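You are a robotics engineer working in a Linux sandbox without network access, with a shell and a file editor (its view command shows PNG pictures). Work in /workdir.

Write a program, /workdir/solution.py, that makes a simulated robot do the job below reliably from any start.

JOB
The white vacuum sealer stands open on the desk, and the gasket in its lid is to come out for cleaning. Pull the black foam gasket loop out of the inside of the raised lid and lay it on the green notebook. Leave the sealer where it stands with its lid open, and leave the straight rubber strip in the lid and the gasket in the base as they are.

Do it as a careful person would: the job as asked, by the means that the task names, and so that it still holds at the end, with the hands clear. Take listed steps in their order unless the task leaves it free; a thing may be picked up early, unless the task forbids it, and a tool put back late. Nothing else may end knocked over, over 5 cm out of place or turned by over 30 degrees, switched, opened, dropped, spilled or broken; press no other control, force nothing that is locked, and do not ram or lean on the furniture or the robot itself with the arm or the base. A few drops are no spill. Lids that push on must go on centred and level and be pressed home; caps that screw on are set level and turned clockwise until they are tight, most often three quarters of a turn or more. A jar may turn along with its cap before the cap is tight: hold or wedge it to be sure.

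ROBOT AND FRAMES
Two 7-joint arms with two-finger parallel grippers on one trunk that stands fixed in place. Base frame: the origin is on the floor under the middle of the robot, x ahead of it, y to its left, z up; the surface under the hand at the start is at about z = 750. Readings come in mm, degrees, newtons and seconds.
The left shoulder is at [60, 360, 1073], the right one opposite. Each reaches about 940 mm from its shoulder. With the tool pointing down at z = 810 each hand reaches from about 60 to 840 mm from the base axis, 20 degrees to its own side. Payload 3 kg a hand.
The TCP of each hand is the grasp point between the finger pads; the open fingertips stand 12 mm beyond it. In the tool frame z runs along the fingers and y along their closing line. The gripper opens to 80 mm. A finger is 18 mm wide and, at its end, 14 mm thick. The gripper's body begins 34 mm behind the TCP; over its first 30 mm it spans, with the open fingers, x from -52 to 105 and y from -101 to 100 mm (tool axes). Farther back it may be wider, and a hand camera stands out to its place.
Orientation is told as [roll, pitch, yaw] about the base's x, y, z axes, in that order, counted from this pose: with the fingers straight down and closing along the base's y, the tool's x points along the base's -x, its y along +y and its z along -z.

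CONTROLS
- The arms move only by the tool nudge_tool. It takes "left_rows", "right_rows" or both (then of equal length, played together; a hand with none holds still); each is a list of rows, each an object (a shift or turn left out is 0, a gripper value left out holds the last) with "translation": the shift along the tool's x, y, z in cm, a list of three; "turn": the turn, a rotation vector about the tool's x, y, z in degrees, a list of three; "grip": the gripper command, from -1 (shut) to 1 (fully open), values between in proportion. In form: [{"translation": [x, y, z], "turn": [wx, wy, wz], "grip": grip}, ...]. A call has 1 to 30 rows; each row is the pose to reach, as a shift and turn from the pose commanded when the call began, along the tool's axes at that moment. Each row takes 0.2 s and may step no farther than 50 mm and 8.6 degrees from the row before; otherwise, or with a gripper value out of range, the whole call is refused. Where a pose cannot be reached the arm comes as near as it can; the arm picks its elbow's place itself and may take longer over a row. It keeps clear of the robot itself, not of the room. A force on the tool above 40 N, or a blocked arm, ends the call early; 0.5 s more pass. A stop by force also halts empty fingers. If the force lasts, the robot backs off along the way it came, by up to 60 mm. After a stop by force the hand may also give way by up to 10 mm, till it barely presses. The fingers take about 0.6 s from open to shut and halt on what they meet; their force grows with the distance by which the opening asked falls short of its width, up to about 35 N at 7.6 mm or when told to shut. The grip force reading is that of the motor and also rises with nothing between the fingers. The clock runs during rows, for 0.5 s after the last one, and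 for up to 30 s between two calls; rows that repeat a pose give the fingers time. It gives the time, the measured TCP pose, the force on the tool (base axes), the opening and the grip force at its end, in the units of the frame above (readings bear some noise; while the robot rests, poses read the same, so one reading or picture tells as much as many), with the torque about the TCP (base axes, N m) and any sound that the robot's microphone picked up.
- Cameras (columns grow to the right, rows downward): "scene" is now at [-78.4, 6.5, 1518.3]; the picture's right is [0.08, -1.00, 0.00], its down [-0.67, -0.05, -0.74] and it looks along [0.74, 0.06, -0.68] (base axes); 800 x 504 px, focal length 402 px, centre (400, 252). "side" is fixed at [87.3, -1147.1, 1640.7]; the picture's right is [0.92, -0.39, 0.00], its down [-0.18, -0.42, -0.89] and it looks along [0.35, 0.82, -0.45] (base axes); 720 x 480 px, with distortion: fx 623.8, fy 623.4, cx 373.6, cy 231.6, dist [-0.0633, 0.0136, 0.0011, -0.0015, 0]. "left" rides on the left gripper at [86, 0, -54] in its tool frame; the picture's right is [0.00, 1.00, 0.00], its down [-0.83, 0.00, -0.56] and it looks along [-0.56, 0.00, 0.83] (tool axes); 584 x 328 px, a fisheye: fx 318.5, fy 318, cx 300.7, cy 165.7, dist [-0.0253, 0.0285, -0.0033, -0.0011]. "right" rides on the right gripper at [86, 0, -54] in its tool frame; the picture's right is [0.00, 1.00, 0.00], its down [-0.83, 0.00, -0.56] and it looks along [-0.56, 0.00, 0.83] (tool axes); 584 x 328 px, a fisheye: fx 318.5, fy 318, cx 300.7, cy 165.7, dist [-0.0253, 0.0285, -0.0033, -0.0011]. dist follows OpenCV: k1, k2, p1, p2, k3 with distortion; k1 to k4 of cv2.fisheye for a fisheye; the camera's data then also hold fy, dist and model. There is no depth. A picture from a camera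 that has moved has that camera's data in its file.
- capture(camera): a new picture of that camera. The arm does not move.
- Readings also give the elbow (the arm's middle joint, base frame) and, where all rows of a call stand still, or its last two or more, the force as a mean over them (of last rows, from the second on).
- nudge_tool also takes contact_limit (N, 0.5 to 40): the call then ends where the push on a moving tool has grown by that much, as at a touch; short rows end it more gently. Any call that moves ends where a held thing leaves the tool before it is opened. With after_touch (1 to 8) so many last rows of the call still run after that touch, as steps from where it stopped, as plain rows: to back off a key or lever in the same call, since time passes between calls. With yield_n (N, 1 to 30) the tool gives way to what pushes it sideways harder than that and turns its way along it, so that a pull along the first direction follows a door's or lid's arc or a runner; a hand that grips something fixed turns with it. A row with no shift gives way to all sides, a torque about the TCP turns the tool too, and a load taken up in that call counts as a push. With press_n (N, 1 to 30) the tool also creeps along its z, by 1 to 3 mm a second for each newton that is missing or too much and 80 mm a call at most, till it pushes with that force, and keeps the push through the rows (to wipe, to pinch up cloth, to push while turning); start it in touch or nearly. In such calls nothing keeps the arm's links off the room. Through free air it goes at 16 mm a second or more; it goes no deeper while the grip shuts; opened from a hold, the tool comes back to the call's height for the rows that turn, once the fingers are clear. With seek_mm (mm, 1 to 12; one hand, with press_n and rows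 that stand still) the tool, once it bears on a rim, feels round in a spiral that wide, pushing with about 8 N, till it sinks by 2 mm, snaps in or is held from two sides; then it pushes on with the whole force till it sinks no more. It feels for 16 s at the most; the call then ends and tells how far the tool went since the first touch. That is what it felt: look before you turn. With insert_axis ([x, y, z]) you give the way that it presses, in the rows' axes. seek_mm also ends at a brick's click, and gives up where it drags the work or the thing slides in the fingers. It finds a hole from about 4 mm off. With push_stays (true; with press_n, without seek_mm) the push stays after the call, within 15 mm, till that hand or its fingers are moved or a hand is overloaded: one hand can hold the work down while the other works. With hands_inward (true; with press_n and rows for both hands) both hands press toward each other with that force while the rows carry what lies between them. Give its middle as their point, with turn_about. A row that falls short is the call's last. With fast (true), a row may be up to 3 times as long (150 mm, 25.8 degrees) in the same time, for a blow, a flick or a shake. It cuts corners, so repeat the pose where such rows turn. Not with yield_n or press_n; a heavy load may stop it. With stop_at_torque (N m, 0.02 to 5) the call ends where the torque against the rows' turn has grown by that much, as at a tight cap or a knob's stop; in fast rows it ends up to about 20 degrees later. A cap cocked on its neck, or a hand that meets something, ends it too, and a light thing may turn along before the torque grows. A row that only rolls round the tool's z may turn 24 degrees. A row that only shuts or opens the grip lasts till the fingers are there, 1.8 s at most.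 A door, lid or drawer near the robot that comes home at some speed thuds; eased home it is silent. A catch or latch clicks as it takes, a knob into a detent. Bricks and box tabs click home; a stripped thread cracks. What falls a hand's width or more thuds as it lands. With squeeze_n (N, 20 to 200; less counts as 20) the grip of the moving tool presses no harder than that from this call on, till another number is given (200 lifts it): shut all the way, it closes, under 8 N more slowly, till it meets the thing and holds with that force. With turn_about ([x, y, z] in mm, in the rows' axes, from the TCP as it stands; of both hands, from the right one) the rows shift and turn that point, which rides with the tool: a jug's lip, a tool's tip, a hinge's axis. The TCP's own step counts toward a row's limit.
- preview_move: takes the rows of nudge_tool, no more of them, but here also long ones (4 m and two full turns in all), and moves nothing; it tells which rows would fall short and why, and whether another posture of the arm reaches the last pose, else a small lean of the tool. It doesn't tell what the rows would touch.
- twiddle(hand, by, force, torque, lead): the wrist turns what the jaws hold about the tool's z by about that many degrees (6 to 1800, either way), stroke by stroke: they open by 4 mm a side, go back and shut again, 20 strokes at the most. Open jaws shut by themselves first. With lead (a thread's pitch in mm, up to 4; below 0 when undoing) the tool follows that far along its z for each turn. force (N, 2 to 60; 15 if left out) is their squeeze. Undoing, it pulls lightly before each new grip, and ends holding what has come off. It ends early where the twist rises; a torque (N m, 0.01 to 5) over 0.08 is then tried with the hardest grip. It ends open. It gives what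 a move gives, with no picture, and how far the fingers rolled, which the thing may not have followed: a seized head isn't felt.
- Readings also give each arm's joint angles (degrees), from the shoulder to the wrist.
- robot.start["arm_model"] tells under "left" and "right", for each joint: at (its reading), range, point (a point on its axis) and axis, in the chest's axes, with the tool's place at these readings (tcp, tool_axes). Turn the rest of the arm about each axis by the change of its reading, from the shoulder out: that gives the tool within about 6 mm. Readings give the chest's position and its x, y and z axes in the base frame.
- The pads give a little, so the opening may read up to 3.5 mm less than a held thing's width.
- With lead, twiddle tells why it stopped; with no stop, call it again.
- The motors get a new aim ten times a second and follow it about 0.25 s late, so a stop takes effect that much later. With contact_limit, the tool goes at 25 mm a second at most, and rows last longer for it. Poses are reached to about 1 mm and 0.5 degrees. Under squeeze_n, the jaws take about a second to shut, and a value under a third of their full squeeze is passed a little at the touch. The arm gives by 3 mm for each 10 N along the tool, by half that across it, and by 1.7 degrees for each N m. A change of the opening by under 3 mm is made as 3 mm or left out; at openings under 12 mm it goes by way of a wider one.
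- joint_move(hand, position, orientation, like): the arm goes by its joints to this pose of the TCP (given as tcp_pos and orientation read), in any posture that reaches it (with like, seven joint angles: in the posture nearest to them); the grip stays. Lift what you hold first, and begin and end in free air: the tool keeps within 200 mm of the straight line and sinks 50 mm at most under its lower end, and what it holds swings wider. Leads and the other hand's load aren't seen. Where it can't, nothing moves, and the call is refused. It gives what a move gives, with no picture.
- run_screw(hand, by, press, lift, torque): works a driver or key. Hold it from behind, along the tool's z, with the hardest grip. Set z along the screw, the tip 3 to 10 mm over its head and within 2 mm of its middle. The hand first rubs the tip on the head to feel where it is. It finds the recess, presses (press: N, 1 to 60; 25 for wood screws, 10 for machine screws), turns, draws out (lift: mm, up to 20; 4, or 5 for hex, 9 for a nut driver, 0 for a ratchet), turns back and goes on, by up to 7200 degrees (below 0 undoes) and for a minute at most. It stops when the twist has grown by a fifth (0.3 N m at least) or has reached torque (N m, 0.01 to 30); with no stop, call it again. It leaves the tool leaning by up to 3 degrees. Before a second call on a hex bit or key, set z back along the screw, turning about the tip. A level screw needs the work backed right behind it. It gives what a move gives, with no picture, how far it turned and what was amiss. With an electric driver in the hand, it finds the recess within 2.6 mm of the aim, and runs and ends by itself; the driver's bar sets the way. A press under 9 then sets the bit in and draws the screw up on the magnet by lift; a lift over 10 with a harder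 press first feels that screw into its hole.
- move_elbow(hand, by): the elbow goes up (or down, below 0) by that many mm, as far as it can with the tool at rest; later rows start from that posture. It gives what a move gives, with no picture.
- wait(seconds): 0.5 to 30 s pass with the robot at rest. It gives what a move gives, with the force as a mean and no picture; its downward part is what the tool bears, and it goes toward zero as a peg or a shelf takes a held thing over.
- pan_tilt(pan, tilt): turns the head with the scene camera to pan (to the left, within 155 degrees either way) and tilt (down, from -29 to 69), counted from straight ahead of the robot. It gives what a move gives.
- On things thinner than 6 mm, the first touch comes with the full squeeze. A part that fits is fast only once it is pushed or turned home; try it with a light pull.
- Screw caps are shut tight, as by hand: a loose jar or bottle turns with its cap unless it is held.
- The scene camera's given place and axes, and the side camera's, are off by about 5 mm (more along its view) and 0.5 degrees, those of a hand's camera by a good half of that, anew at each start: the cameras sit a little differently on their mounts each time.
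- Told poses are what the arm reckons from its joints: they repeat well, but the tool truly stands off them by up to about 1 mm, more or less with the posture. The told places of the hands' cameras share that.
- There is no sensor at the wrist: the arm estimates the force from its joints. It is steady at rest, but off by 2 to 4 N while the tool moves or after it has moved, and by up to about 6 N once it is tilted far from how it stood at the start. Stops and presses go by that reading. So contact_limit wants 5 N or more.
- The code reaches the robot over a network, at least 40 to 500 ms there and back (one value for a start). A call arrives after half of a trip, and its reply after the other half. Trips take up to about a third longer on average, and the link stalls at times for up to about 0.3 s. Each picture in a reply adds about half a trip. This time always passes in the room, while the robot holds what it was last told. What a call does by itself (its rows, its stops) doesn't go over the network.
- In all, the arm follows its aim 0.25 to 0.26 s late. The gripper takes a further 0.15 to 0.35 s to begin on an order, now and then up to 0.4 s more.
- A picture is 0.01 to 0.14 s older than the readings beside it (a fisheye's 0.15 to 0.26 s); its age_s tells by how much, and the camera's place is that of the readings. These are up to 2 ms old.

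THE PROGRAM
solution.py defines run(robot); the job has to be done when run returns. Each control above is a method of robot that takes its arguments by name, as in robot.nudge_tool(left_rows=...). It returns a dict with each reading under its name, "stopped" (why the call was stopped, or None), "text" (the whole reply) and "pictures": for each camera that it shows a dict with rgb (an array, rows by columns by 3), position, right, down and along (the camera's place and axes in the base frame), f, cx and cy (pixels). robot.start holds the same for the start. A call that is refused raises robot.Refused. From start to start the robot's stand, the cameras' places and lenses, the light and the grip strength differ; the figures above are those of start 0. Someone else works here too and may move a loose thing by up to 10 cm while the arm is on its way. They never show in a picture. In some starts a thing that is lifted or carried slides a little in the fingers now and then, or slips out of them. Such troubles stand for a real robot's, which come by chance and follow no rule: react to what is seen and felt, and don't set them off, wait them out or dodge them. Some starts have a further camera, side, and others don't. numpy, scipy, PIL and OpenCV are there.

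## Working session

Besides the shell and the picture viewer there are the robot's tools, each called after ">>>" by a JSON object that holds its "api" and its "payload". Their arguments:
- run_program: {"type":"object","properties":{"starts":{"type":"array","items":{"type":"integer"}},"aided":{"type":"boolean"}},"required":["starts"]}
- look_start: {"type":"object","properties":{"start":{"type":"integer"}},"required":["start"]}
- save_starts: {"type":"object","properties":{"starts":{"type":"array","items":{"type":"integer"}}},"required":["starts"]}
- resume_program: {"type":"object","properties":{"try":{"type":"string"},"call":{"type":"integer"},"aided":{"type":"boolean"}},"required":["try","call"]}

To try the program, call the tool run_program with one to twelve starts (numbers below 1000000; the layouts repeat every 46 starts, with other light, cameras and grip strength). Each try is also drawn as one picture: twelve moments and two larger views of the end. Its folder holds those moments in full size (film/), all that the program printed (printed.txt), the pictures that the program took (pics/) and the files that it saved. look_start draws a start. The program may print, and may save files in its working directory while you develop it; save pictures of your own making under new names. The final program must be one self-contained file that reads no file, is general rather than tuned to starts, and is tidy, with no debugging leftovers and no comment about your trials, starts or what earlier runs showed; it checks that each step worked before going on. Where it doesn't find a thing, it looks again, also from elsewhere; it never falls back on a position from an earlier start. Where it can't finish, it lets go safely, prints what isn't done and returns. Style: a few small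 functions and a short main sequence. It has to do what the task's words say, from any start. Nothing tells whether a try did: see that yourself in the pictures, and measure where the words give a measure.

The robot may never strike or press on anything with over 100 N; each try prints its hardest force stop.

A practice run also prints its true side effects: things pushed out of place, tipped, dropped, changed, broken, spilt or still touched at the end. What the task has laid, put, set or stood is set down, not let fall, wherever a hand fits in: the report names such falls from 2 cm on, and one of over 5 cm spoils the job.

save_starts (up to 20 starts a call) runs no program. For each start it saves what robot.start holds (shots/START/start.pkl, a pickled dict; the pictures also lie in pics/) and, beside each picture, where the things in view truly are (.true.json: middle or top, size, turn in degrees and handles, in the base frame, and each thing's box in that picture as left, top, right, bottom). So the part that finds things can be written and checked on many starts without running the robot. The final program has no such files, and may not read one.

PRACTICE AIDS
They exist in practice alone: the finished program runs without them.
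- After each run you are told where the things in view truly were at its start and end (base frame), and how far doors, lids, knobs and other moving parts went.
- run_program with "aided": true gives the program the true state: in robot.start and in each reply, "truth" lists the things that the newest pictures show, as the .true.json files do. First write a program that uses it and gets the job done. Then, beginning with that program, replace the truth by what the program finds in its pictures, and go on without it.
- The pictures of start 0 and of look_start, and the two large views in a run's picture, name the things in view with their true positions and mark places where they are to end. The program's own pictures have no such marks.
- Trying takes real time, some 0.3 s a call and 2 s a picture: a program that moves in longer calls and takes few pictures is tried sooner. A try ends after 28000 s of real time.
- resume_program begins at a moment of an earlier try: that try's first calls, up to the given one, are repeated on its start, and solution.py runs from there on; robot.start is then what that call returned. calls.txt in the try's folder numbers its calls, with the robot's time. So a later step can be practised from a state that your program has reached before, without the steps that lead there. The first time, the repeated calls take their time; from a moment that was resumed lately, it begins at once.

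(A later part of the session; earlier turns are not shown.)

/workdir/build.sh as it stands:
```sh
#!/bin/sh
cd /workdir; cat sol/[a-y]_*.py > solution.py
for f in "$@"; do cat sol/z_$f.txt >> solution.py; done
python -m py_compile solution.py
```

```bash
cd /workdir && for s in 28 29 30; do echo == $s; sed 's/ q \[[^]]*\]//' runs/034_start$s/log.txt | cut -c1-110 | awk '/^r.*gap [89]\./{c++} c>=6' | grep "^r" | head -11; done
```

```text
== 28
r 43.5 [ 851.5 -127.2  806.3] F [-0.1  0.7 -0.3] gap 8.2  
r 45.2 [ 859.7 -127.5  804.5] F [ 0.3  0.9 -0.4] gap 8.2  
r 46.8 [ 859.8 -127.8  805.4] F [ 3.5 -0.9  0.4] gap 2.0  
r 49.3 [ 851.  -128.1  806.3] F [ 1.9  2.3 -0.7] gap 2.0  
r 51.1 [ 840.1 -128.8  808. ] F [ 2.6  1.2 -1.1] gap 2.0  
r 56.8 [ 746.9 -142.1  825.9] F [ 1.9  1.3 -0.9] gap 2.0  
r 61.8 [ 455.7 -192.6  814.9] F [3.7 0.  0.6] gap 2.0  
r 62.9 [ 455.8 -192.5  814.8] F [ 3.6 -0.2  0.7] gap 2.0  
r 64.6 [ 461.8 -199.3  794.4] F [ 1.7 -0.1 -0.4] gap 2.0  
r 66.8 [ 462.2 -199.8  779.5] F [2.8 0.1 2.8] gap 2.0  
r 68.3 [ 462.1 -200.   779.4] F [ 4.4 -1.7  2.5] gap 9.9  
== 29
r 42.6 [ 800.7 -129.   806.8] F [-0.7 -2.2 -0.8] gap 9.0  
r 44.2 [ 808.9 -127.7  806.2] F [-1.9 -1.7  0.9] gap 9.0  
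r 45.6 [ 809.1 -127.8  805.8] F [-1.4 -2.6  0.1] gap 1.8  
r 48.0 [ 801.2 -128.5  806.7] F [ 0.7 -1.3  0.1] gap 1.8  
r 50.0 [ 788.7 -129.8  808.4] F [ 1.6 -0.6 -0.2] gap 1.8  
r 54.8 [ 696.1 -141.3  825.2] F [ 0.4 -0.2 -0.8] gap 1.8  
r 59.6 [ 411.6 -196.5  814.1] F [ 1.9 -0.1 -0.7] gap 1.8  
r 60.7 [ 411.8 -196.3  813.7] F [ 1.9 -0.4 -0.9] gap 1.8  
r 62.2 [ 417.3 -198.1  793.6] F [ 0.  -1.4  0.9] gap 1.8  
r 63.6 [ 417.4 -197.9  780.7] F [ 0.2 -1.4  5.3] gap 1.8  
r 65.7 [ 417.6 -197.9  780.9] F [ 1.  -0.8  1. ] gap 11.0  
== 30
r 50.3 [ 748.  -128.7  807.5] F [ 0.1 -0.1  1. ] gap 8.7  
r 52.2 [ 757.  -126.6  806.7] F [-0.5 -0.4  0.3] gap 8.7  
r 54.0 [ 756.5 -126.6  806.2] F [-0.1 -0.9  1. ] gap 0.0  
r 55.9 [ 757.  -126.5  806.6] F [ 0.2 -0.8  1.1] gap 10.1  
r 57.4 [ 759.6 -126.9  806.6] F [ 0.4 -0.4  0.9] gap 10.1  
r 59.2 [ 759.5 -127.1  806.3] F [ 1.5 -2.8  0.7] gap 2.0  
r 62.5 [ 747.6 -128.6  807.1] F [ 0.   0.1 -0.2] gap 2.0  
r 64.6 [ 736.2 -128.8  809.3] F [0.1 0.1 0. ] gap 2.0  
r 70.2 [ 643.8 -141.6  824.5] F [ 1.3 -1.1 -0.1] gap 2.0  
r 75.2 [ 358.4 -199.5  810.3] F [-0.7 -0.5  0.5] gap 2.0  
r 76.6 [ 358.7 -199.6  810.1] F [-0.8 -0.6  0.4] gap 2.0  
```

```bash
cd /workdir && ./build.sh && wc -l solution.py && awk 'length>120' solution.py; diff dev/final_v1.py solution.py; md5sum solution.py
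```

```text
615 solution.py
293c293,296
<         fingers, match = fit([View(picture, MOUNT)], FINGERS, np.eye(4), [9, 9, 9, 0.6, 0.6, 0.6], 6000)
---
>         view = View(picture, MOUNT)
>         rough, _ = fit([view], FINGERS, np.eye(4), [12, 12, 12, 0, 0, 0], 15000, reach=1.5)
>         fingers, _ = fit([view], FINGERS, rough, [2, 2, 2, 0.6, 0.6, 0.6])
>         match = min(view.match(finger, fingers) for finger in np.split(FINGERS, 2, axis=1))
359c362
<         if self.mount_match < 0.35:
---
>         if self.mount_match < 0.3:
437,438c440,441
< def pinch_and_pull(right, lid):
<     """Pinch the gasket's end and draw it out of its groove; the gasket's pose in the tool's frame."""
---
> def pinch(right, lid):
>     """Shut the fingers on the gasket's end, reaching deeper while they neither get it nor touch the lid."""
441,444c444,449
<     right.move(tips_at(lid, 5.5), step=2, contact_limit=6)
<     right.grip(SHUT)
<     held = inv(right.pose) @ lid @ SEAT
<     if not right.holds():
---
>     for depth, step in ((5.5, 2), (8.5, 1), (11.5, 1)):
>         right.move(tips_at(lid, depth), step=step, contact_limit=6)
>         touched = right.stopped
>         right.grip(SHUT)
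>         if right.holds():
>             return
445a451,458
>         if touched:
>             return
> 
> 
> def pinch_and_pull(right, lid):
>     """Draw the gasket out of its groove by its end; its pose in the tool's frame."""
>     pinch(right, lid)
>     held = inv(right.pose) @ lid @ SEAT
90140ad4b06365db0268645c9e1b546f  solution.py
```

>>> {"api": "run_program", "payload": {"starts": [9316,201,202,203,204,205,31877,52340,60911,148226,390154,812733]}}

```text
start 9316: the program ran to its end; ended at 78 s after 46 calls; force stops 0; side effects: none; picture: runs/035_start9316/film.png
truly, at the start (base frame, mm): sealer lid middle [813.0, 18.0, 815.0], turned to 93.0 degrees (shut 0.0, open 93.0); function two key middle [743.0, 339.0, 861.0], slid to -0.0 (shut 0.0, open 3.0); function one key middle [733.0, 355.0, 861.0], slid to -0.0 (shut 0.0, open 3.0); function three key middle [753.0, 323.0, 861.0], slid to -0.0 (shut 0.0, open 3.0); function four key middle [763.0, 307.0, 861.0], slid to -0.0 (shut 0.0, open 3.0); escape key middle [712.0, 387.0, 861.0], slid to -0.0 (shut 0.0, open 3.0); three key middle [738.0, 336.0, 840.0], slid to -0.0 (shut 0.0, open 3.0); two key middle [728.0, 352.0, 840.0], slid to -0.0 (shut 0.0, open 3.0); four key middle [749.0, 320.0, 840.0], slid to -0.0 (shut 0.0, open 3.0); one key middle [718.0, 368.0, 840.0], slid to -0.0 (shut 0.0, open 3.0); function five key middle [778.0, 283.0, 861.0], slid to -0.0 (shut 0.0, open 3.0); five key middle [759.0, 304.0, 840.0], slid to -0.0 (shut 0.0, open 3.0); grave key middle [708.0, 384.0, 840.0], slid to -0.0 (shut 0.0, open 3.0); six key middle [769.0, 288.0, 840.0], slid to -0.0 (shut 0.0, open 3.0); pink mouse top button middle [631.0, 367.0, 783.0], slid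 to -0.0 (shut 0.0, open 1.0); w key middle [730.0, 342.0, 822.0], slid to -0.0 (shut 0.0, open 3.0)
truly, at the end (base frame, mm): sealer lid middle [817.0, 18.0, 813.0], turned to 100.0 degrees (shut 0.0, open 93.0); new sealing strip length middle [550.0, -474.0, 753.0], turned to -0.0 degrees (shut 0.0, open 50.0); escape key middle [712.0, 387.0, 861.0], slid to -0.0 (shut 0.0, open 3.0); pink mouse left button middle [620.0, 389.0, 774.0], slid to -0.0 (shut 0.0, open 1.0); grave key middle [708.0, 384.0, 840.0], slid to -0.0 (shut 0.0, open 3.0); new sealing strip length middle [550.0, -516.0, 753.0], turned to -0.0 degrees (shut 0.0, open 50.0); pink mouse middle [629.0, 355.0, 769.0], turned -8.0 degrees; pink mouse right button middle [648.0, 385.0, 774.0], slid to -0.0 (shut 0.0, open 1.0); one key middle [718.0, 368.0, 840.0], slid to -0.0 (shut 0.0, open 3.0); function one key middle [733.0, 355.0, 861.0], slid to -0.0 (shut 0.0, open 3.0); tab key middle [707.0, 378.0, 822.0], slid to -0.0 (shut 0.0, open 3.0); new sealing strip length middle [550.0, -558.0, 753.0], turned to 0.0 degrees (shut 0.0, open 50.0); two key middle [728.0, 352.0, 840.0], slid to -0.0 (shut 0.0, open 3.0); round mouse mat middle [618.0, 317.0, 751.0], turned -90.0 degrees; function two key middle [743.0, 339.0, 861.0], slid to -0.0 (shut 0.0, open 3.0); steel screw dish middle [612.0, -515.0, 760.0], turned -90.0 degrees
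truly, parts that move: sealer lid turns from 0 (shut) to 93 (open) degrees: 93 at the start, 93 to 100 on the way, 100 at the end; function two key slides from 0 (shut) to 3 (open) mm: -0 at the start, -0 to -0 on the way, -0 at the end; function one key slides from 0 (shut) to 3 (open) mm: -0 at the start, -0 to -0 on the way, -0 at the end; function three key slides from 0 (shut) to 3 (open) mm: -0 at the start, -0 to -0 on the way, -0 at the end; function four key slides from 0 (shut) to 3 (open) mm: -0 at the start, -0 to -0 on the way, -0 at the end; escape key slides from 0 (shut) to 3 (open) mm: -0 at the start, -0 to -0 on the way, -0 at the end; three key slides from 0 (shut) to 3 (open) mm: -0 at the start, -0 to -0 on the way, -0 at the end; two key slides from 0 (shut) to 3 (open) mm: -0 at the start, -0 to -0 on the way, -0 at the end
Done: the gasket lies on the notebook and the sealer stands open.

start 201: the program ran to its end; ended at 94 s after 46 calls; force stops 0; side effects: none; picture: runs/035_start201/film.png
truly, at the start (base frame, mm): sealer lid middle [813.0, 68.0, 815.0], turned to 93.0 degrees (shut 0.0, open 93.0); function two key middle [743.0, 389.0, 861.0], slid to -0.0 (shut 0.0, open 3.0); function one key middle [732.0, 405.0, 861.0], slid to -0.0 (shut 0.0, open 3.0); function three key middle [753.0, 373.0, 861.0], slid to -0.0 (shut 0.0, open 3.0); function four key middle [763.0, 357.0, 861.0], slid to -0.0 (shut 0.0, open 3.0); escape key middle [712.0, 437.0, 861.0], slid to -0.0 (shut 0.0, open 3.0); function five key middle [778.0, 333.0, 861.0], slid to -0.0 (shut 0.0, open 3.0); three key middle [738.0, 386.0, 840.0], slid to -0.0 (shut 0.0, open 3.0); two key middle [728.0, 402.0, 840.0], slid to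 -0.0 (shut 0.0, open 3.0); four key middle [749.0, 370.0, 840.0], slid to -0.0 (shut 0.0, open 3.0); one key middle [718.0, 418.0, 840.0], slid to -0.0 (shut 0.0, open 3.0); five key middle [759.0, 354.0, 840.0], slid to -0.0 (shut 0.0, open 3.0); function six key middle [788.0, 317.0, 861.0], slid to -0.0 (shut 0.0, open 3.0); grave key middle [708.0, 434.0, 840.0], slid to -0.0 (shut 0.0, open 3.0); six key middle [769.0, 338.0, 840.0], slid to -0.0 (shut 0.0, open 3.0); w key middle [730.0, 392.0, 822.0], slid to -0.0 (shut 0.0, open 3.0)
truly, at the end (base frame, mm): sealer lid middle [817.0, 68.0, 813.0], turned to 100.0 degrees (shut 0.0, open 93.0); new sealing strip length middle [550.0, -424.0, 753.0], turned to -0.0 degrees (shut 0.0, open 50.0); new sealing strip length middle [550.0, -466.0, 753.0], turned to -0.0 degrees (shut 0.0, open 50.0); escape key middle [712.0, 437.0, 861.0], slid to -0.0 (shut 0.0, open 3.0); pink mouse left button middle [620.0, 439.0, 774.0], slid to -0.0 (shut 0.0, open 1.0); new sealing strip length middle [550.0, -508.0, 753.0], turned to 0.0 degrees (shut 0.0, open 50.0); grave key middle [708.0, 434.0, 840.0], slid to -0.0 (shut 0.0, open 3.0); pink mouse middle [629.0, 405.0, 769.0], turned -8.0 degrees; function one key middle [732.0, 405.0, 861.0], slid to -0.0 (shut 0.0, open 3.0); one key middle [718.0, 418.0, 840.0], slid to -0.0 (shut 0.0, open 3.0); steel screw dish middle [612.0, -465.0, 760.0], turned -90.0 degrees; pink mouse right button middle [647.0, 435.0, 774.0], slid to -0.0 (shut 0.0, open 1.0); round mouse mat middle [617.0, 367.0, 751.0], turned -90.0 degrees; tab key middle [707.0, 428.0, 822.0], slid to -0.0 (shut 0.0, open 3.0); new sealing strip middle [550.0, -550.0, 754.0], turned -90.0 degrees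; two key middle [728.0, 402.0, 840.0], slid to -0.0 (shut 0.0, open 3.0)
truly, parts that move: sealer lid turns from 0 (shut) to 93 (open) degrees: 93 at the start, 93 to 100 on the way, 100 at the end; function two key slides from 0 (shut) to 3 (open) mm: -0 at the start, -0 to -0 on the way, -0 at the end; function one key slides from 0 (shut) to 3 (open) mm: -0 at the start, -0 to -0 on the way, -0 at the end; function three key slides from 0 (shut) to 3 (open) mm: -0 at the start, -0 to -0 on the way, -0 at the end; function four key slides from 0 (shut) to 3 (open) mm: -0 at the start, -0 to -0 on the way, -0 at the end; escape key slides from 0 (shut) to 3 (open) mm: -0 at the start, -0 to -0 on the way, -0 at the end; function five key slides from 0 (shut) to 3 (open) mm: -0 at the start, -0 to -0 on the way, -0 at the end; three key slides from 0 (shut) to 3 (open) mm: -0 at the start, -0 to -0 on the way, -0 at the end
Done: the gasket lies on the notebook and the sealer stands open.

start 202: the program ran to its end; ended at 79 s after 46 calls; force stops 0; side effects: none; picture: runs/035_start202/film.png
truly, at the start (base frame, mm): sealer lid middle [863.0, 18.0, 815.0], turned to 93.0 degrees (shut 0.0, open 93.0); escape key middle [762.0, 387.0, 861.0], slid to -0.0 (shut 0.0, open 3.0); pink mouse top button middle [681.0, 367.0, 783.0], slid to -0.0 (shut 0.0, open 1.0); function one key middle [783.0, 355.0, 861.0], slid to -0.0 (shut 0.0, open 3.0); grave key middle [758.0, 384.0, 840.0], slid to -0.0 (shut 0.0, open 3.0); one key middle [768.0, 368.0, 840.0], slid to -0.0 (shut 0.0, open 3.0); function two key middle [793.0, 339.0, 861.0], slid to -0.0 (shut 0.0, open 3.0); pink mouse left button middle [670.0, 389.0, 774.0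], slid to -0.0 (shut 0.0, open 1.0); pink mouse middle [679.0, 355.0, 769.0], turned -8.0 degrees; two key middle [778.0, 352.0, 840.0], slid to -0.0 (shut 0.0, open 3.0); round mouse mat middle [668.0, 317.0, 751.0], turned -90.0 degrees; function three key middle [803.0, 323.0, 861.0], slid to -0.0 (shut 0.0, open 3.0); tab key middle [757.0, 378.0, 822.0], slid to -0.0 (shut 0.0, open 3.0); three key middle [788.0, 336.0, 840.0], slid to -0.0 (shut 0.0, open 3.0); q key middle [769.0, 358.0, 822.0], slid to -0.0 (shut 0.0, open 3.0); pink mouse right button middle [698.0, 385.0, 774.0], slid to -0.0 (shut 0.0, open 1.0)
truly, at the end (base frame, mm): sealer lid middle [867.0, 18.0, 813.0], turned to 100.0 degrees (shut 0.0, open 93.0); new sealing strip length middle [600.0, -474.0, 753.0], turned to -0.0 degrees (shut 0.0, open 50.0); new sealing strip length middle [600.0, -516.0, 753.0], turned to -0.0 degrees (shut 0.0, open 50.0); pink mouse left button middle [670.0, 389.0, 774.0], slid to -0.0 (shut 0.0, open 1.0); escape key middle [762.0, 387.0, 861.0], slid to -0.0 (shut 0.0, open 3.0); new sealing strip length middle [600.0, -558.0, 753.0], turned to 0.0 degrees (shut 0.0, open 50.0); pink mouse middle [679.0, 355.0, 769.0], turned -8.0 degrees; pink mouse right button middle [698.0, 385.0, 774.0], slid to -0.0 (shut 0.0, open 1.0); grave key middle [758.0, 384.0, 840.0], slid to -0.0 (shut 0.0, open 3.0); round mouse mat middle [668.0, 317.0, 751.0], turned -90.0 degrees; steel screw dish middle [662.0, -515.0, 760.0], turned -90.0 degrees; one key middle [768.0, 368.0, 840.0], slid to -0.0 (shut 0.0, open 3.0); tab key middle [757.0, 378.0, 822.0], slid to -0.0 (shut 0.0, open 3.0); function one key middle [783.0, 355.0, 861.0], slid to -0.0 (shut 0.0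, open 3.0); new sealing strip middle [600.0, -600.0, 754.0], turned -90.0 degrees; two key middle [778.0, 352.0, 840.0], slid to -0.0 (shut 0.0, open 3.0)
truly, parts that move: sealer lid turns from 0 (shut) to 93 (open) degrees: 93 at the start, 93 to 100 on the way, 100 at the end; escape key slides from 0 (shut) to 3 (open) mm: -0 at the start, -0 to -0 on the way, -0 at the end; pink mouse top button slides from 0 (shut) to 1 (open) mm: -0 at the start, -0 to -0 on the way, -0 at the end; function one key slides from 0 (shut) to 3 (open) mm: -0 at the start, -0 to -0 on the way, -0 at the end; grave key slides from 0 (shut) to 3 (open) mm: -0 at the start, -0 to -0 on the way, -0 at the end; one key slides from 0 (shut) to 3 (open) mm: -0 at the start, -0 to -0 on the way, -0 at the end; function two key slides from 0 (shut) to 3 (open) mm: -0 at the start, -0 to -0 on the way, -0 at the end; pink mouse left button slides from 0 (shut) to 1 (open) mm: -0 at the start, -0 to -0 on the way, -0 at the end
Done: the gasket lies on the notebook and the sealer stands open.

start 203: the program ran to its end; ended at 88 s after 46 calls; force stops 0; side effects: none; picture: runs/035_start203/film.png
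truly, at the start (base frame, mm): sealer lid middle [813.0, 18.0, 815.0], turned to 93.0 degrees (shut 0.0, open 93.0); notebook middle [540.0, -120.0, 756.0], turned -90.0 degrees; rubber sealing strip length middle [821.0, -108.0, 829.0], turned to -0.0 degrees (shut 0.0, open 50.0); rubber sealing strip length middle [815.0, -67.0, 829.0], turned to 0.0 degrees (shut 0.0, open 50.0); rubber sealing strip length middle [810.0, -25.0, 829.0], turned to 0.2 degrees (shut 0.0, open 50.0); rubber sealing strip middle [804.0, 16.0, 829.0], turned -82.0 degrees; lower foam gasket middle [775.0, 13.0, 781.0], turned -82.0 degrees; scrap of tape middle [637.0, 68.0, 751.0], turned -70.0 degrees; upper foam gasket middle [804.0, 16.0, 809.0], turned -82.0 degrees; vacuum sealer middle [770.0, 12.0, 768.0], turned -82.0 degrees; rubber sealing strip length middle [799.0, 58.0, 829.0], turned to 0.2 degrees (shut 0.0, open 50.0); red screwdriver middle [859.0, -235.0, 757.0], turned -178.0 degrees; function one key middle [733.0, 355.0, 861.0], slid to -0.0 (shut 0.0, open 3.0); function two key middle [743.0, 339.0, 861.0], slid to -0.0 (shut 0.0, open 3.0); function three key middle [753.0, 323.0, 861.0], slid to -0.0 (shut 0.0, open 3.0); escape key middle [712.0, 387.0, 861.0], slid to -0.0 (shut 0.0, open 3.0)
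truly, at the end (base frame, mm): sealer lid middle [817.0, 18.0, 813.0], turned to 100.0 degrees (shut 0.0, open 93.0); new sealing strip length middle [550.0, -474.0, 753.0], turned to -0.0 degrees (shut 0.0, open 50.0); escape key middle [712.0, 387.0, 861.0], slid to -0.0 (shut 0.0, open 3.0); pink mouse left button middle [620.0, 389.0, 774.0], slid to -0.0 (shut 0.0, open 1.0); grave key middle [708.0, 384.0, 840.0], slid to -0.0 (shut 0.0, open 3.0); new sealing strip length middle [550.0, -516.0, 753.0], turned to -0.0 degrees (shut 0.0, open 50.0); pink mouse middle [629.0, 355.0, 769.0], turned -8.0 degrees; pink mouse right button middle [648.0, 385.0, 774.0], slid to -0.0 (shut 0.0, open 1.0); one key middle [718.0, 368.0, 840.0], slid to -0.0 (shut 0.0, open 3.0); function one key middle [733.0, 355.0, 861.0], slid to -0.0 (shut 0.0, open 3.0); tab key middle [707.0, 378.0, 822.0], slid to -0.0 (shut 0.0, open 3.0); new sealing strip length middle [550.0, -558.0, 753.0], turned to 0.0 degrees (shut 0.0, open 50.0); two key middle [728.0, 352.0, 840.0], slid to -0.0 (shut 0.0, open 3.0); round mouse mat middle [618.0, 317.0, 751.0], turned -90.0 degrees; function two key middle [743.0, 339.0, 861.0], slid to -0.0 (shut 0.0, open 3.0); steel screw dish middle [612.0, -515.0, 760.0], turned -90.0 degrees
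truly, parts that move: sealer lid turns from 0 (shut) to 93 (open) degrees: 93 at the start, 93 to 100 on the way, 100 at the end; rubber sealing strip length turns from 0 (shut) to 50 (open) degrees: -0 at the start, -0 to -0 on the way, -0 at the end; rubber sealing strip length turns from 0 (shut) to 50 (open) degrees: 0 at the start, 0 to 0 on the way, -0 at the end; rubber sealing strip length turns from 0 (shut) to 50 (open) degrees: 0.2 at the start, 0.2 to 0.2 on the way, 0.2 at the end; rubber sealing strip length turns from 0 (shut) to 50 (open) degrees: 0.2 at the start, 0.2 to 0.2 on the way, 0.2 at the end; function one key slides from 0 (shut) to 3 (open) mm: -0 at the start, -0 to -0 on the way, -0 at the end; function two key slides from 0 (shut) to 3 (open) mm: -0 at the start, -0 to -0 on the way, -0 at the end; function three key slides from 0 (shut) to 3 (open) mm: -0 at the start, -0 to -0 on the way, -0 at the end
Done: the gasket lies on the notebook and the sealer stands open.

start 204: the program ran to its end; ended at 86 s after 46 calls; force stops 0; side effects: none; picture: runs/035_start204/film.png
truly, at the start (base frame, mm): sealer lid middle [763.0, 18.0, 815.0], turned to 93.0 degrees (shut 0.0, open 93.0); function one key middle [683.0, 355.0, 861.0], slid to -0.0 (shut 0.0, open 3.0); function two key middle [693.0, 339.0, 861.0], slid to -0.0 (shut 0.0, open 3.0); function three key middle [703.0, 323.0, 861.0], slid to -0.0 (shut 0.0, open 3.0); escape key middle [662.0, 387.0, 861.0], slid to -0.0 (shut 0.0, open 3.0); function four key middle [713.0, 307.0, 861.0], slid to -0.0 (shut 0.0, open 3.0); function five key middle [728.0, 283.0, 861.0], slid to -0.0 (shut 0.0, open 3.0); two key middle [678.0, 352.0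, 840.0], slid to -0.0 (shut 0.0, open 3.0); three key middle [688.0, 336.0, 840.0], slid to -0.0 (shut 0.0, open 3.0); one key middle [668.0, 368.0, 840.0], slid to -0.0 (shut 0.0, open 3.0); four key middle [699.0, 320.0, 840.0], slid to -0.0 (shut 0.0, open 3.0); grave key middle [658.0, 384.0, 840.0], slid to -0.0 (shut 0.0, open 3.0); five key middle [709.0, 304.0, 840.0], slid to -0.0 (shut 0.0, open 3.0); function six key middle [738.0, 267.0, 861.0], slid to -0.0 (shut 0.0, open 3.0); six key middle [719.0, 288.0, 840.0], slid to -0.0 (shut 0.0, open 3.0); stained hand towel middle [820.0, 247.0, 1013.0], its own corners [[699.0, 387.0, 898.0], [892.0, 80.0, 894.0], [923.0, 100.0, 846.0], [736.0, 404.0, 842.0]], 10% lying open
truly, at the end (base frame, mm): sealer lid middle [767.0, 18.0, 813.0], turned to 100.0 degrees (shut 0.0, open 93.0); escape key middle [662.0, 387.0, 861.0], slid to -0.0 (shut 0.0, open 3.0); grave key middle [658.0, 384.0, 840.0], slid to -0.0 (shut 0.0, open 3.0); pink mouse left button middle [570.0, 389.0, 774.0], slid to -0.0 (shut 0.0, open 1.0); function one key middle [683.0, 355.0, 861.0], slid to -0.0 (shut 0.0, open 3.0); one key middle [668.0, 368.0, 840.0], slid to -0.0 (shut 0.0, open 3.0); tab key middle [657.0, 378.0, 822.0], slid to -0.0 (shut 0.0, open 3.0); new sealing strip length middle [500.0, -474.0, 753.0], turned to -0.0 degrees (shut 0.0, open 50.0); pink mouse right button middle [598.0, 385.0, 774.0], slid to -0.0 (shut 0.0, open 1.0); function two key middle [693.0, 339.0, 861.0], slid to -0.0 (shut 0.0, open 3.0); two key middle [678.0, 352.0, 840.0], slid to -0.0 (shut 0.0, open 3.0); pink mouse middle [579.0, 355.0, 769.0], turned -8.0 degrees; q key middle [669.0, 358.0, 822.0], slid to -0.0 (shut 0.0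, open 3.0); caps lock key middle [654.0, 374.0, 803.0], slid to -0.0 (shut 0.0, open 3.0); new sealing strip length middle [500.0, -516.0, 753.0], turned to -0.0 degrees (shut 0.0, open 50.0); three key middle [688.0, 336.0, 840.0], slid to -0.0 (shut 0.0, open 3.0)
truly, parts that move: sealer lid turns from 0 (shut) to 93 (open) degrees: 93 at the start, 93 to 100 on the way, 100 at the end; function one key slides from 0 (shut) to 3 (open) mm: -0 at the start, -0 to -0 on the way, -0 at the end; function two key slides from 0 (shut) to 3 (open) mm: -0 at the start, -0 to -0 on the way, -0 at the end; function three key slides from 0 (shut) to 3 (open) mm: -0 at the start, -0 to -0 on the way, -0 at the end; escape key slides from 0 (shut) to 3 (open) mm: -0 at the start, -0 to -0 on the way, -0 at the end; function four key slides from 0 (shut) to 3 (open) mm: -0 at the start, -0 to -0 on the way, -0 at the end; function five key slides from 0 (shut) to 3 (open) mm: -0 at the start, -0 to -0 on the way, -0 at the end; two key slides from 0 (shut) to 3 (open) mm: -0 at the start, -0 to -0 on the way, -0 at the end
Done: the gasket lies on the notebook and the sealer stands open.

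start 205: the program ran to its end; ended at 83 s after 49 calls; force stops 0; side effects: none; picture: runs/035_start205/film.png
truly, at the start (base frame, mm): sealer lid middle [813.0, -32.0, 815.0], turned to 93.0 degrees (shut 0.0, open 93.0); function one key middle [732.0, 305.0, 861.0], slid to -0.0 (shut 0.0, open 3.0); function two key middle [743.0, 289.0, 861.0], slid to -0.0 (shut 0.0, open 3.0); escape key middle [712.0, 337.0, 861.0], slid to -0.0 (shut 0.0, open 3.0); function three key middle [753.0, 273.0, 861.0], slid to -0.0 (shut 0.0, open 3.0); function four key middle [763.0, 257.0, 861.0], slid to -0.0 (shut 0.0, open 3.0); notebook middle [540.0, -170.0, 756.0], turned -90.0 degrees; two key middle [728.0, 302.0, 840.0], slid to -0.0 (shut 0.0, open 3.0); one key middle [718.0, 318.0, 840.0], slid to -0.0 (shut 0.0, open 3.0); three key middle [738.0, 286.0, 840.0], slid to -0.0 (shut 0.0, open 3.0); grave key middle [708.0, 334.0, 840.0], slid to -0.0 (shut 0.0, open 3.0); function five key middle [778.0, 233.0, 861.0], slid to -0.0 (shut 0.0, open 3.0); rubber sealing strip length middle [821.0, -158.0, 829.0], turned to -0.0 degrees (shut 0.0, open 50.0); four key middle [749.0, 270.0, 840.0], slid to -0.0 (shut 0.0, open 3.0); five key middle [759.0, 254.0, 840.0], slid to -0.0 (shut 0.0, open 3.0); function six key middle [788.0, 217.0, 861.0], slid to -0.0 (shut 0.0, open 3.0)
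truly, at the end (base frame, mm): sealer lid middle [817.0, -32.0, 813.0], turned to 100.0 degrees (shut 0.0, open 93.0); escape key middle [712.0, 337.0, 861.0], slid to -0.0 (shut 0.0, open 3.0); pink mouse left button middle [620.0, 339.0, 774.0], slid to -0.0 (shut 0.0, open 1.0); new sealing strip length middle [550.0, -524.0, 753.0], turned to -0.0 degrees (shut 0.0, open 50.0); grave key middle [708.0, 334.0, 840.0], slid to -0.0 (shut 0.0, open 3.0); pink mouse right button middle [648.0, 335.0, 774.0], slid to -0.0 (shut 0.0, open 1.0); one key middle [718.0, 318.0, 840.0], slid to -0.0 (shut 0.0, open 3.0); pink mouse middle [629.0, 305.0, 769.0], turned -8.0 degrees; tab key middle [707.0, 328.0, 822.0], slid to -0.0 (shut 0.0, open 3.0); function one key middle [732.0, 305.0, 861.0], slid to -0.0 (shut 0.0, open 3.0); new sealing strip length middle [550.0, -566.0, 753.0], turned to -0.0 degrees (shut 0.0, open 50.0); two key middle [728.0, 302.0, 840.0], slid to -0.0 (shut 0.0, open 3.0); caps lock key middle [704.0, 324.0, 803.0], slid to -0.0 (shut 0.0, open 3.0); q key middle [719.0, 308.0, 822.0], slid to -0.0 (shut 0.0, open 3.0); function two key middle [743.0, 289.0, 861.0], slid to -0.0 (shut 0.0, open 3.0); round mouse mat middle [618.0, 267.0, 751.0], turned -90.0 degrees
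truly, parts that move: sealer lid turns from 0 (shut) to 93 (open) degrees: 93 at the start, 93 to 100 on the way, 100 at the end; function one key slides from 0 (shut) to 3 (open) mm: -0 at the start, -0 to -0 on the way, -0 at the end; function two key slides from 0 (shut) to 3 (open) mm: -0 at the start, -0 to -0 on the way, -0 at the end; escape key slides from 0 (shut) to 3 (open) mm: -0 at the start, -0 to -0 on the way, -0 at the end; function three key slides from 0 (shut) to 3 (open) mm: -0 at the start, -0 to -0 on the way, -0 at the end; function four key slides from 0 (shut) to 3 (open) mm: -0 at the start, -0 to -0 on the way, -0 at the end; two key slides from 0 (shut) to 3 (open) mm: -0 at the start, -0 to -0 on the way, -0 at the end; one key slides from 0 (shut) to 3 (open) mm: -0 at the start, -0 to -0 on the way, -0 at the end
Done: the gasket lies on the notebook and the sealer stands open.

start 31877: the program ran to its end; ended at 84 s after 46 calls; force stops 0; side effects: none; picture: runs/035_start31877/film.png
truly, at the start (base frame, mm): sealer lid middle [813.0, 18.0, 815.0], turned to 93.0 degrees (shut 0.0, open 93.0); function one key middle [732.0, 355.0, 861.0], slid to -0.0 (shut 0.0, open 3.0); function two key middle [743.0, 339.0, 861.0], slid to -0.0 (shut 0.0, open 3.0); function three key middle [753.0, 323.0, 861.0], slid to -0.0 (shut 0.0, open 3.0); escape key middle [712.0, 387.0, 861.0], slid to -0.0 (shut 0.0, open 3.0); function four key middle [763.0, 307.0, 861.0], slid to -0.0 (shut 0.0, open 3.0); function five key middle [778.0, 283.0, 861.0], slid to -0.0 (shut 0.0, open 3.0); two key middle [728.0, 352.0, 840.0], slid to -0.0 (shut 0.0, open 3.0); three key middle [738.0, 336.0, 840.0], slid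 to -0.0 (shut 0.0, open 3.0); one key middle [718.0, 368.0, 840.0], slid to -0.0 (shut 0.0, open 3.0); four key middle [749.0, 320.0, 840.0], slid to -0.0 (shut 0.0, open 3.0); function six key middle [788.0, 267.0, 861.0], slid to -0.0 (shut 0.0, open 3.0); grave key middle [708.0, 384.0, 840.0], slid to -0.0 (shut 0.0, open 3.0); five key middle [759.0, 304.0, 840.0], slid to -0.0 (shut 0.0, open 3.0); stained hand towel middle [870.0, 248.0, 1013.0], its own corners [[749.0, 387.0, 898.0], [942.0, 81.0, 894.0], [973.0, 100.0, 846.0], [786.0, 404.0, 842.0]], 10% lying open; six key middle [769.0, 288.0, 840.0], slid to -0.0 (shut 0.0, open 3.0)
truly, at the end (base frame, mm): sealer lid middle [817.0, 18.0, 813.0], turned to 100.0 degrees (shut 0.0, open 93.0); new sealing strip length middle [550.0, -474.0, 753.0], turned to -0.0 degrees (shut 0.0, open 50.0); escape key middle [712.0, 387.0, 861.0], slid to -0.0 (shut 0.0, open 3.0); pink mouse left button middle [620.0, 389.0, 774.0], slid to -0.0 (shut 0.0, open 1.0); grave key middle [708.0, 384.0, 840.0], slid to -0.0 (shut 0.0, open 3.0); new sealing strip length middle [550.0, -516.0, 753.0], turned to -0.0 degrees (shut 0.0, open 50.0); pink mouse middle [629.0, 355.0, 769.0], turned -8.0 degrees; pink mouse right button middle [647.0, 385.0, 774.0], slid to -0.0 (shut 0.0, open 1.0); one key middle [718.0, 368.0, 840.0], slid to -0.0 (shut 0.0, open 3.0); function one key middle [732.0, 355.0, 861.0], slid to -0.0 (shut 0.0, open 3.0); tab key middle [707.0, 378.0, 822.0], slid to -0.0 (shut 0.0, open 3.0); new sealing strip length middle [550.0, -558.0, 753.0], turned to 0.0 degrees (shut 0.0, open 50.0); two key middle [728.0, 352.0, 840.0], slid to -0.0 (shut 0.0, open 3.0); round mouse mat middle [617.0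, 317.0, 751.0], turned -90.0 degrees; steel screw dish middle [612.0, -515.0, 760.0], turned -90.0 degrees; function two key middle [743.0, 339.0, 861.0], slid to -0.0 (shut 0.0, open 3.0)
truly, parts that move: sealer lid turns from 0 (shut) to 93 (open) degrees: 93 at the start, 93 to 100 on the way, 100 at the end; function one key slides from 0 (shut) to 3 (open) mm: -0 at the start, -0 to -0 on the way, -0 at the end; function two key slides from 0 (shut) to 3 (open) mm: -0 at the start, -0 to -0 on the way, -0 at the end; function three key slides from 0 (shut) to 3 (open) mm: -0 at the start, -0 to -0 on the way, -0 at the end; escape key slides from 0 (shut) to 3 (open) mm: -0 at the start, -0 to -0 on the way, -0 at the end; function four key slides from 0 (shut) to 3 (open) mm: -0 at the start, -0 to -0 on the way, -0 at the end; function five key slides from 0 (shut) to 3 (open) mm: -0 at the start, -0 to -0 on the way, -0 at the end; two key slides from 0 (shut) to 3 (open) mm: -0 at the start, -0 to -0 on the way, -0 at the end
Done: the gasket lies on the notebook and the sealer stands open.

start 52340: the program ran to its end; ended at 82 s after 46 calls; force stops 0; side effects: none; picture: runs/035_start52340/film.png
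truly, at the start (base frame, mm): sealer lid middle [813.0, 18.0, 815.0], turned to 93.0 degrees (shut 0.0, open 93.0); notebook middle [540.0, -120.0, 756.0], turned -90.0 degrees; function one key middle [733.0, 355.0, 861.0], slid to -0.0 (shut 0.0, open 3.0); escape key middle [712.0, 387.0, 861.0], slid to -0.0 (shut 0.0, open 3.0); function two key middle [743.0, 339.0, 861.0], slid to -0.0 (shut 0.0, open 3.0); function three key middle [753.0, 323.0, 861.0], slid to -0.0 (shut 0.0, open 3.0); function four key middle [763.0, 307.0, 861.0], slid to -0.0 (shut 0.0, open 3.0); one key middle [718.0, 368.0, 840.0], slid to -0.0 (shut 0.0, open 3.0); two key middle [728.0, 352.0, 840.0], slid to -0.0 (shut 0.0, open 3.0); grave key middle [708.0, 384.0, 840.0], slid to -0.0 (shut 0.0, open 3.0); three key middle [738.0, 336.0, 840.0], slid to -0.0 (shut 0.0, open 3.0); four key middle [749.0, 320.0, 840.0], slid to -0.0 (shut 0.0, open 3.0); round mouse mat middle [618.0, 317.0, 751.0], turned -90.0 degrees; function five key middle [778.0, 283.0, 861.0], slid to -0.0 (shut 0.0, open 3.0); pink mouse middle [629.0, 355.0, 769.0], turned -8.0 degrees; five key middle [759.0, 304.0, 840.0], slid to -0.0 (shut 0.0, open 3.0)
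truly, at the end (base frame, mm): sealer lid middle [817.0, 18.0, 813.0], turned to 100.0 degrees (shut 0.0, open 93.0); new sealing strip length middle [550.0, -474.0, 753.0], turned to -0.0 degrees (shut 0.0, open 50.0); escape key middle [712.0, 387.0, 861.0], slid to -0.0 (shut 0.0, open 3.0); pink mouse left button middle [620.0, 389.0, 774.0], slid to -0.0 (shut 0.0, open 1.0); grave key middle [708.0, 384.0, 840.0], slid to -0.0 (shut 0.0, open 3.0); new sealing strip length middle [550.0, -516.0, 753.0], turned to -0.0 degrees (shut 0.0, open 50.0); pink mouse middle [629.0, 355.0, 769.0], turned -8.0 degrees; pink mouse right button middle [648.0, 385.0, 774.0], slid to -0.0 (shut 0.0, open 1.0); one key middle [718.0, 368.0, 840.0], slid to -0.0 (shut 0.0, open 3.0); function one key middle [733.0, 355.0, 861.0], slid to -0.0 (shut 0.0, open 3.0); tab key middle [707.0, 378.0, 822.0], slid to -0.0 (shut 0.0, open 3.0); new sealing strip length middle [550.0, -558.0, 753.0], turned to 0.0 degrees (shut 0.0, open 50.0); two key middle [728.0, 352.0, 840.0], slid to -0.0 (shut 0.0, open 3.0); round mouse mat middle [618.0, 317.0, 751.0], turned -90.0 degrees; function two key middle [743.0, 339.0, 861.0], slid to -0.0 (shut 0.0, open 3.0); steel screw dish middle [612.0, -515.0, 760.0], turned -90.0 degrees
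truly, parts that move: sealer lid turns from 0 (shut) to 93 (open) degrees: 93 at the start, 93 to 100 on the way, 100 at the end; function one key slides from 0 (shut) to 3 (open) mm: -0 at the start, -0 to -0 on the way, -0 at the end; escape key slides from 0 (shut) to 3 (open) mm: -0 at the start, -0 to -0 on the way, -0 at the end; function two key slides from 0 (shut) to 3 (open) mm: -0 at the start, -0 to -0 on the way, -0 at the end; function three key slides from 0 (shut) to 3 (open) mm: -0 at the start, -0 to -0 on the way, -0 at the end; function four key slides from 0 (shut) to 3 (open) mm: -0 at the start, -0 to -0 on the way, -0 at the end; one key slides from 0 (shut) to 3 (open) mm: -0 at the start, -0 to -0 on the way, -0 at the end; two key slides from 0 (shut) to 3 (open) mm: -0 at the start, -0 to -0 on the way, -0 at the end
Done: the gasket lies on the notebook and the sealer stands open.

start 60911: the program ran to its end; ended at 97 s after 46 calls; force stops 0; side effects: none; picture: runs/035_start60911/film.png
truly, at the start (base frame, mm): sealer lid middle [813.0, 68.0, 815.0], turned to 93.0 degrees (shut 0.0, open 93.0); function four key middle [763.0, 357.0, 861.0], slid to -0.0 (shut 0.0, open 3.0); function three key middle [753.0, 373.0, 861.0], slid to -0.0 (shut 0.0, open 3.0); function two key middle [743.0, 389.0, 861.0], slid to -0.0 (shut 0.0, open 3.0); notebook middle [540.0, -70.0, 756.0], turned -90.0 degrees; function five key middle [778.0, 333.0, 861.0], slid to -0.0 (shut 0.0, open 3.0); function one key middle [733.0, 405.0, 861.0], slid to -0.0 (shut 0.0, open 3.0); function six key middle [788.0, 317.0, 861.0], slid to -0.0 (shut 0.0, open 3.0); function seven key middle [799.0, 300.0, 861.0], slid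 to -0.0 (shut 0.0, open 3.0); five key middle [759.0, 354.0, 840.0], slid to -0.0 (shut 0.0, open 3.0); four key middle [749.0, 370.0, 840.0], slid to -0.0 (shut 0.0, open 3.0); six key middle [769.0, 338.0, 840.0], slid to -0.0 (shut 0.0, open 3.0); three key middle [738.0, 386.0, 840.0], slid to -0.0 (shut 0.0, open 3.0); escape key middle [712.0, 437.0, 861.0], slid to -0.0 (shut 0.0, open 3.0); seven key middle [779.0, 322.0, 840.0], slid to -0.0 (shut 0.0, open 3.0); two key middle [728.0, 402.0, 840.0], slid to -0.0 (shut 0.0, open 3.0)
truly, at the end (base frame, mm): sealer lid middle [817.0, 68.0, 813.0], turned to 100.0 degrees (shut 0.0, open 93.0); new sealing strip length middle [550.0, -424.0, 753.0], turned to -0.0 degrees (shut 0.0, open 50.0); new sealing strip length middle [550.0, -466.0, 753.0], turned to -0.0 degrees (shut 0.0, open 50.0); escape key middle [712.0, 437.0, 861.0], slid to -0.0 (shut 0.0, open 3.0); pink mouse left button middle [620.0, 439.0, 774.0], slid to -0.0 (shut 0.0, open 1.0); new sealing strip length middle [550.0, -508.0, 753.0], turned to 0.0 degrees (shut 0.0, open 50.0); grave key middle [708.0, 434.0, 840.0], slid to -0.0 (shut 0.0, open 3.0); pink mouse middle [629.0, 405.0, 769.0], turned -8.0 degrees; function one key middle [733.0, 405.0, 861.0], slid to -0.0 (shut 0.0, open 3.0); steel screw dish middle [612.0, -465.0, 760.0], turned -90.0 degrees; one key middle [718.0, 418.0, 840.0], slid to -0.0 (shut 0.0, open 3.0); pink mouse right button middle [648.0, 435.0, 774.0], slid to -0.0 (shut 0.0, open 1.0); round mouse mat middle [618.0, 367.0, 751.0], turned -90.0 degrees; tab key middle [707.0, 428.0, 822.0], slid to -0.0 (shut 0.0, open 3.0); new sealing strip middle [550.0, -550.0, 754.0], turned -90.0 degrees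; two key middle [728.0, 402.0, 840.0], slid to -0.0 (shut 0.0, open 3.0)
truly, parts that move: sealer lid turns from 0 (shut) to 93 (open) degrees: 93 at the start, 93 to 100 on the way, 100 at the end; function four key slides from 0 (shut) to 3 (open) mm: -0 at the start, -0 to -0 on the way, -0 at the end; function three key slides from 0 (shut) to 3 (open) mm: -0 at the start, -0 to -0 on the way, -0 at the end; function two key slides from 0 (shut) to 3 (open) mm: -0 at the start, -0 to -0 on the way, -0 at the end; function five key slides from 0 (shut) to 3 (open) mm: -0 at the start, -0 to -0 on the way, -0 at the end; function one key slides from 0 (shut) to 3 (open) mm: -0 at the start, -0 to -0 on the way, -0 at the end; function six key slides from 0 (shut) to 3 (open) mm: -0 at the start, -0 to -0 on the way, -0 at the end; function seven key slides from 0 (shut) to 3 (open) mm: -0 at the start, -0 to -0 on the way, -0 at the end
Done: the gasket lies on the notebook and the sealer stands open.

start 148226: the program ran to its end; ended at 77 s after 46 calls; force stops 0; side effects: none; picture: runs/035_start148226/film.png
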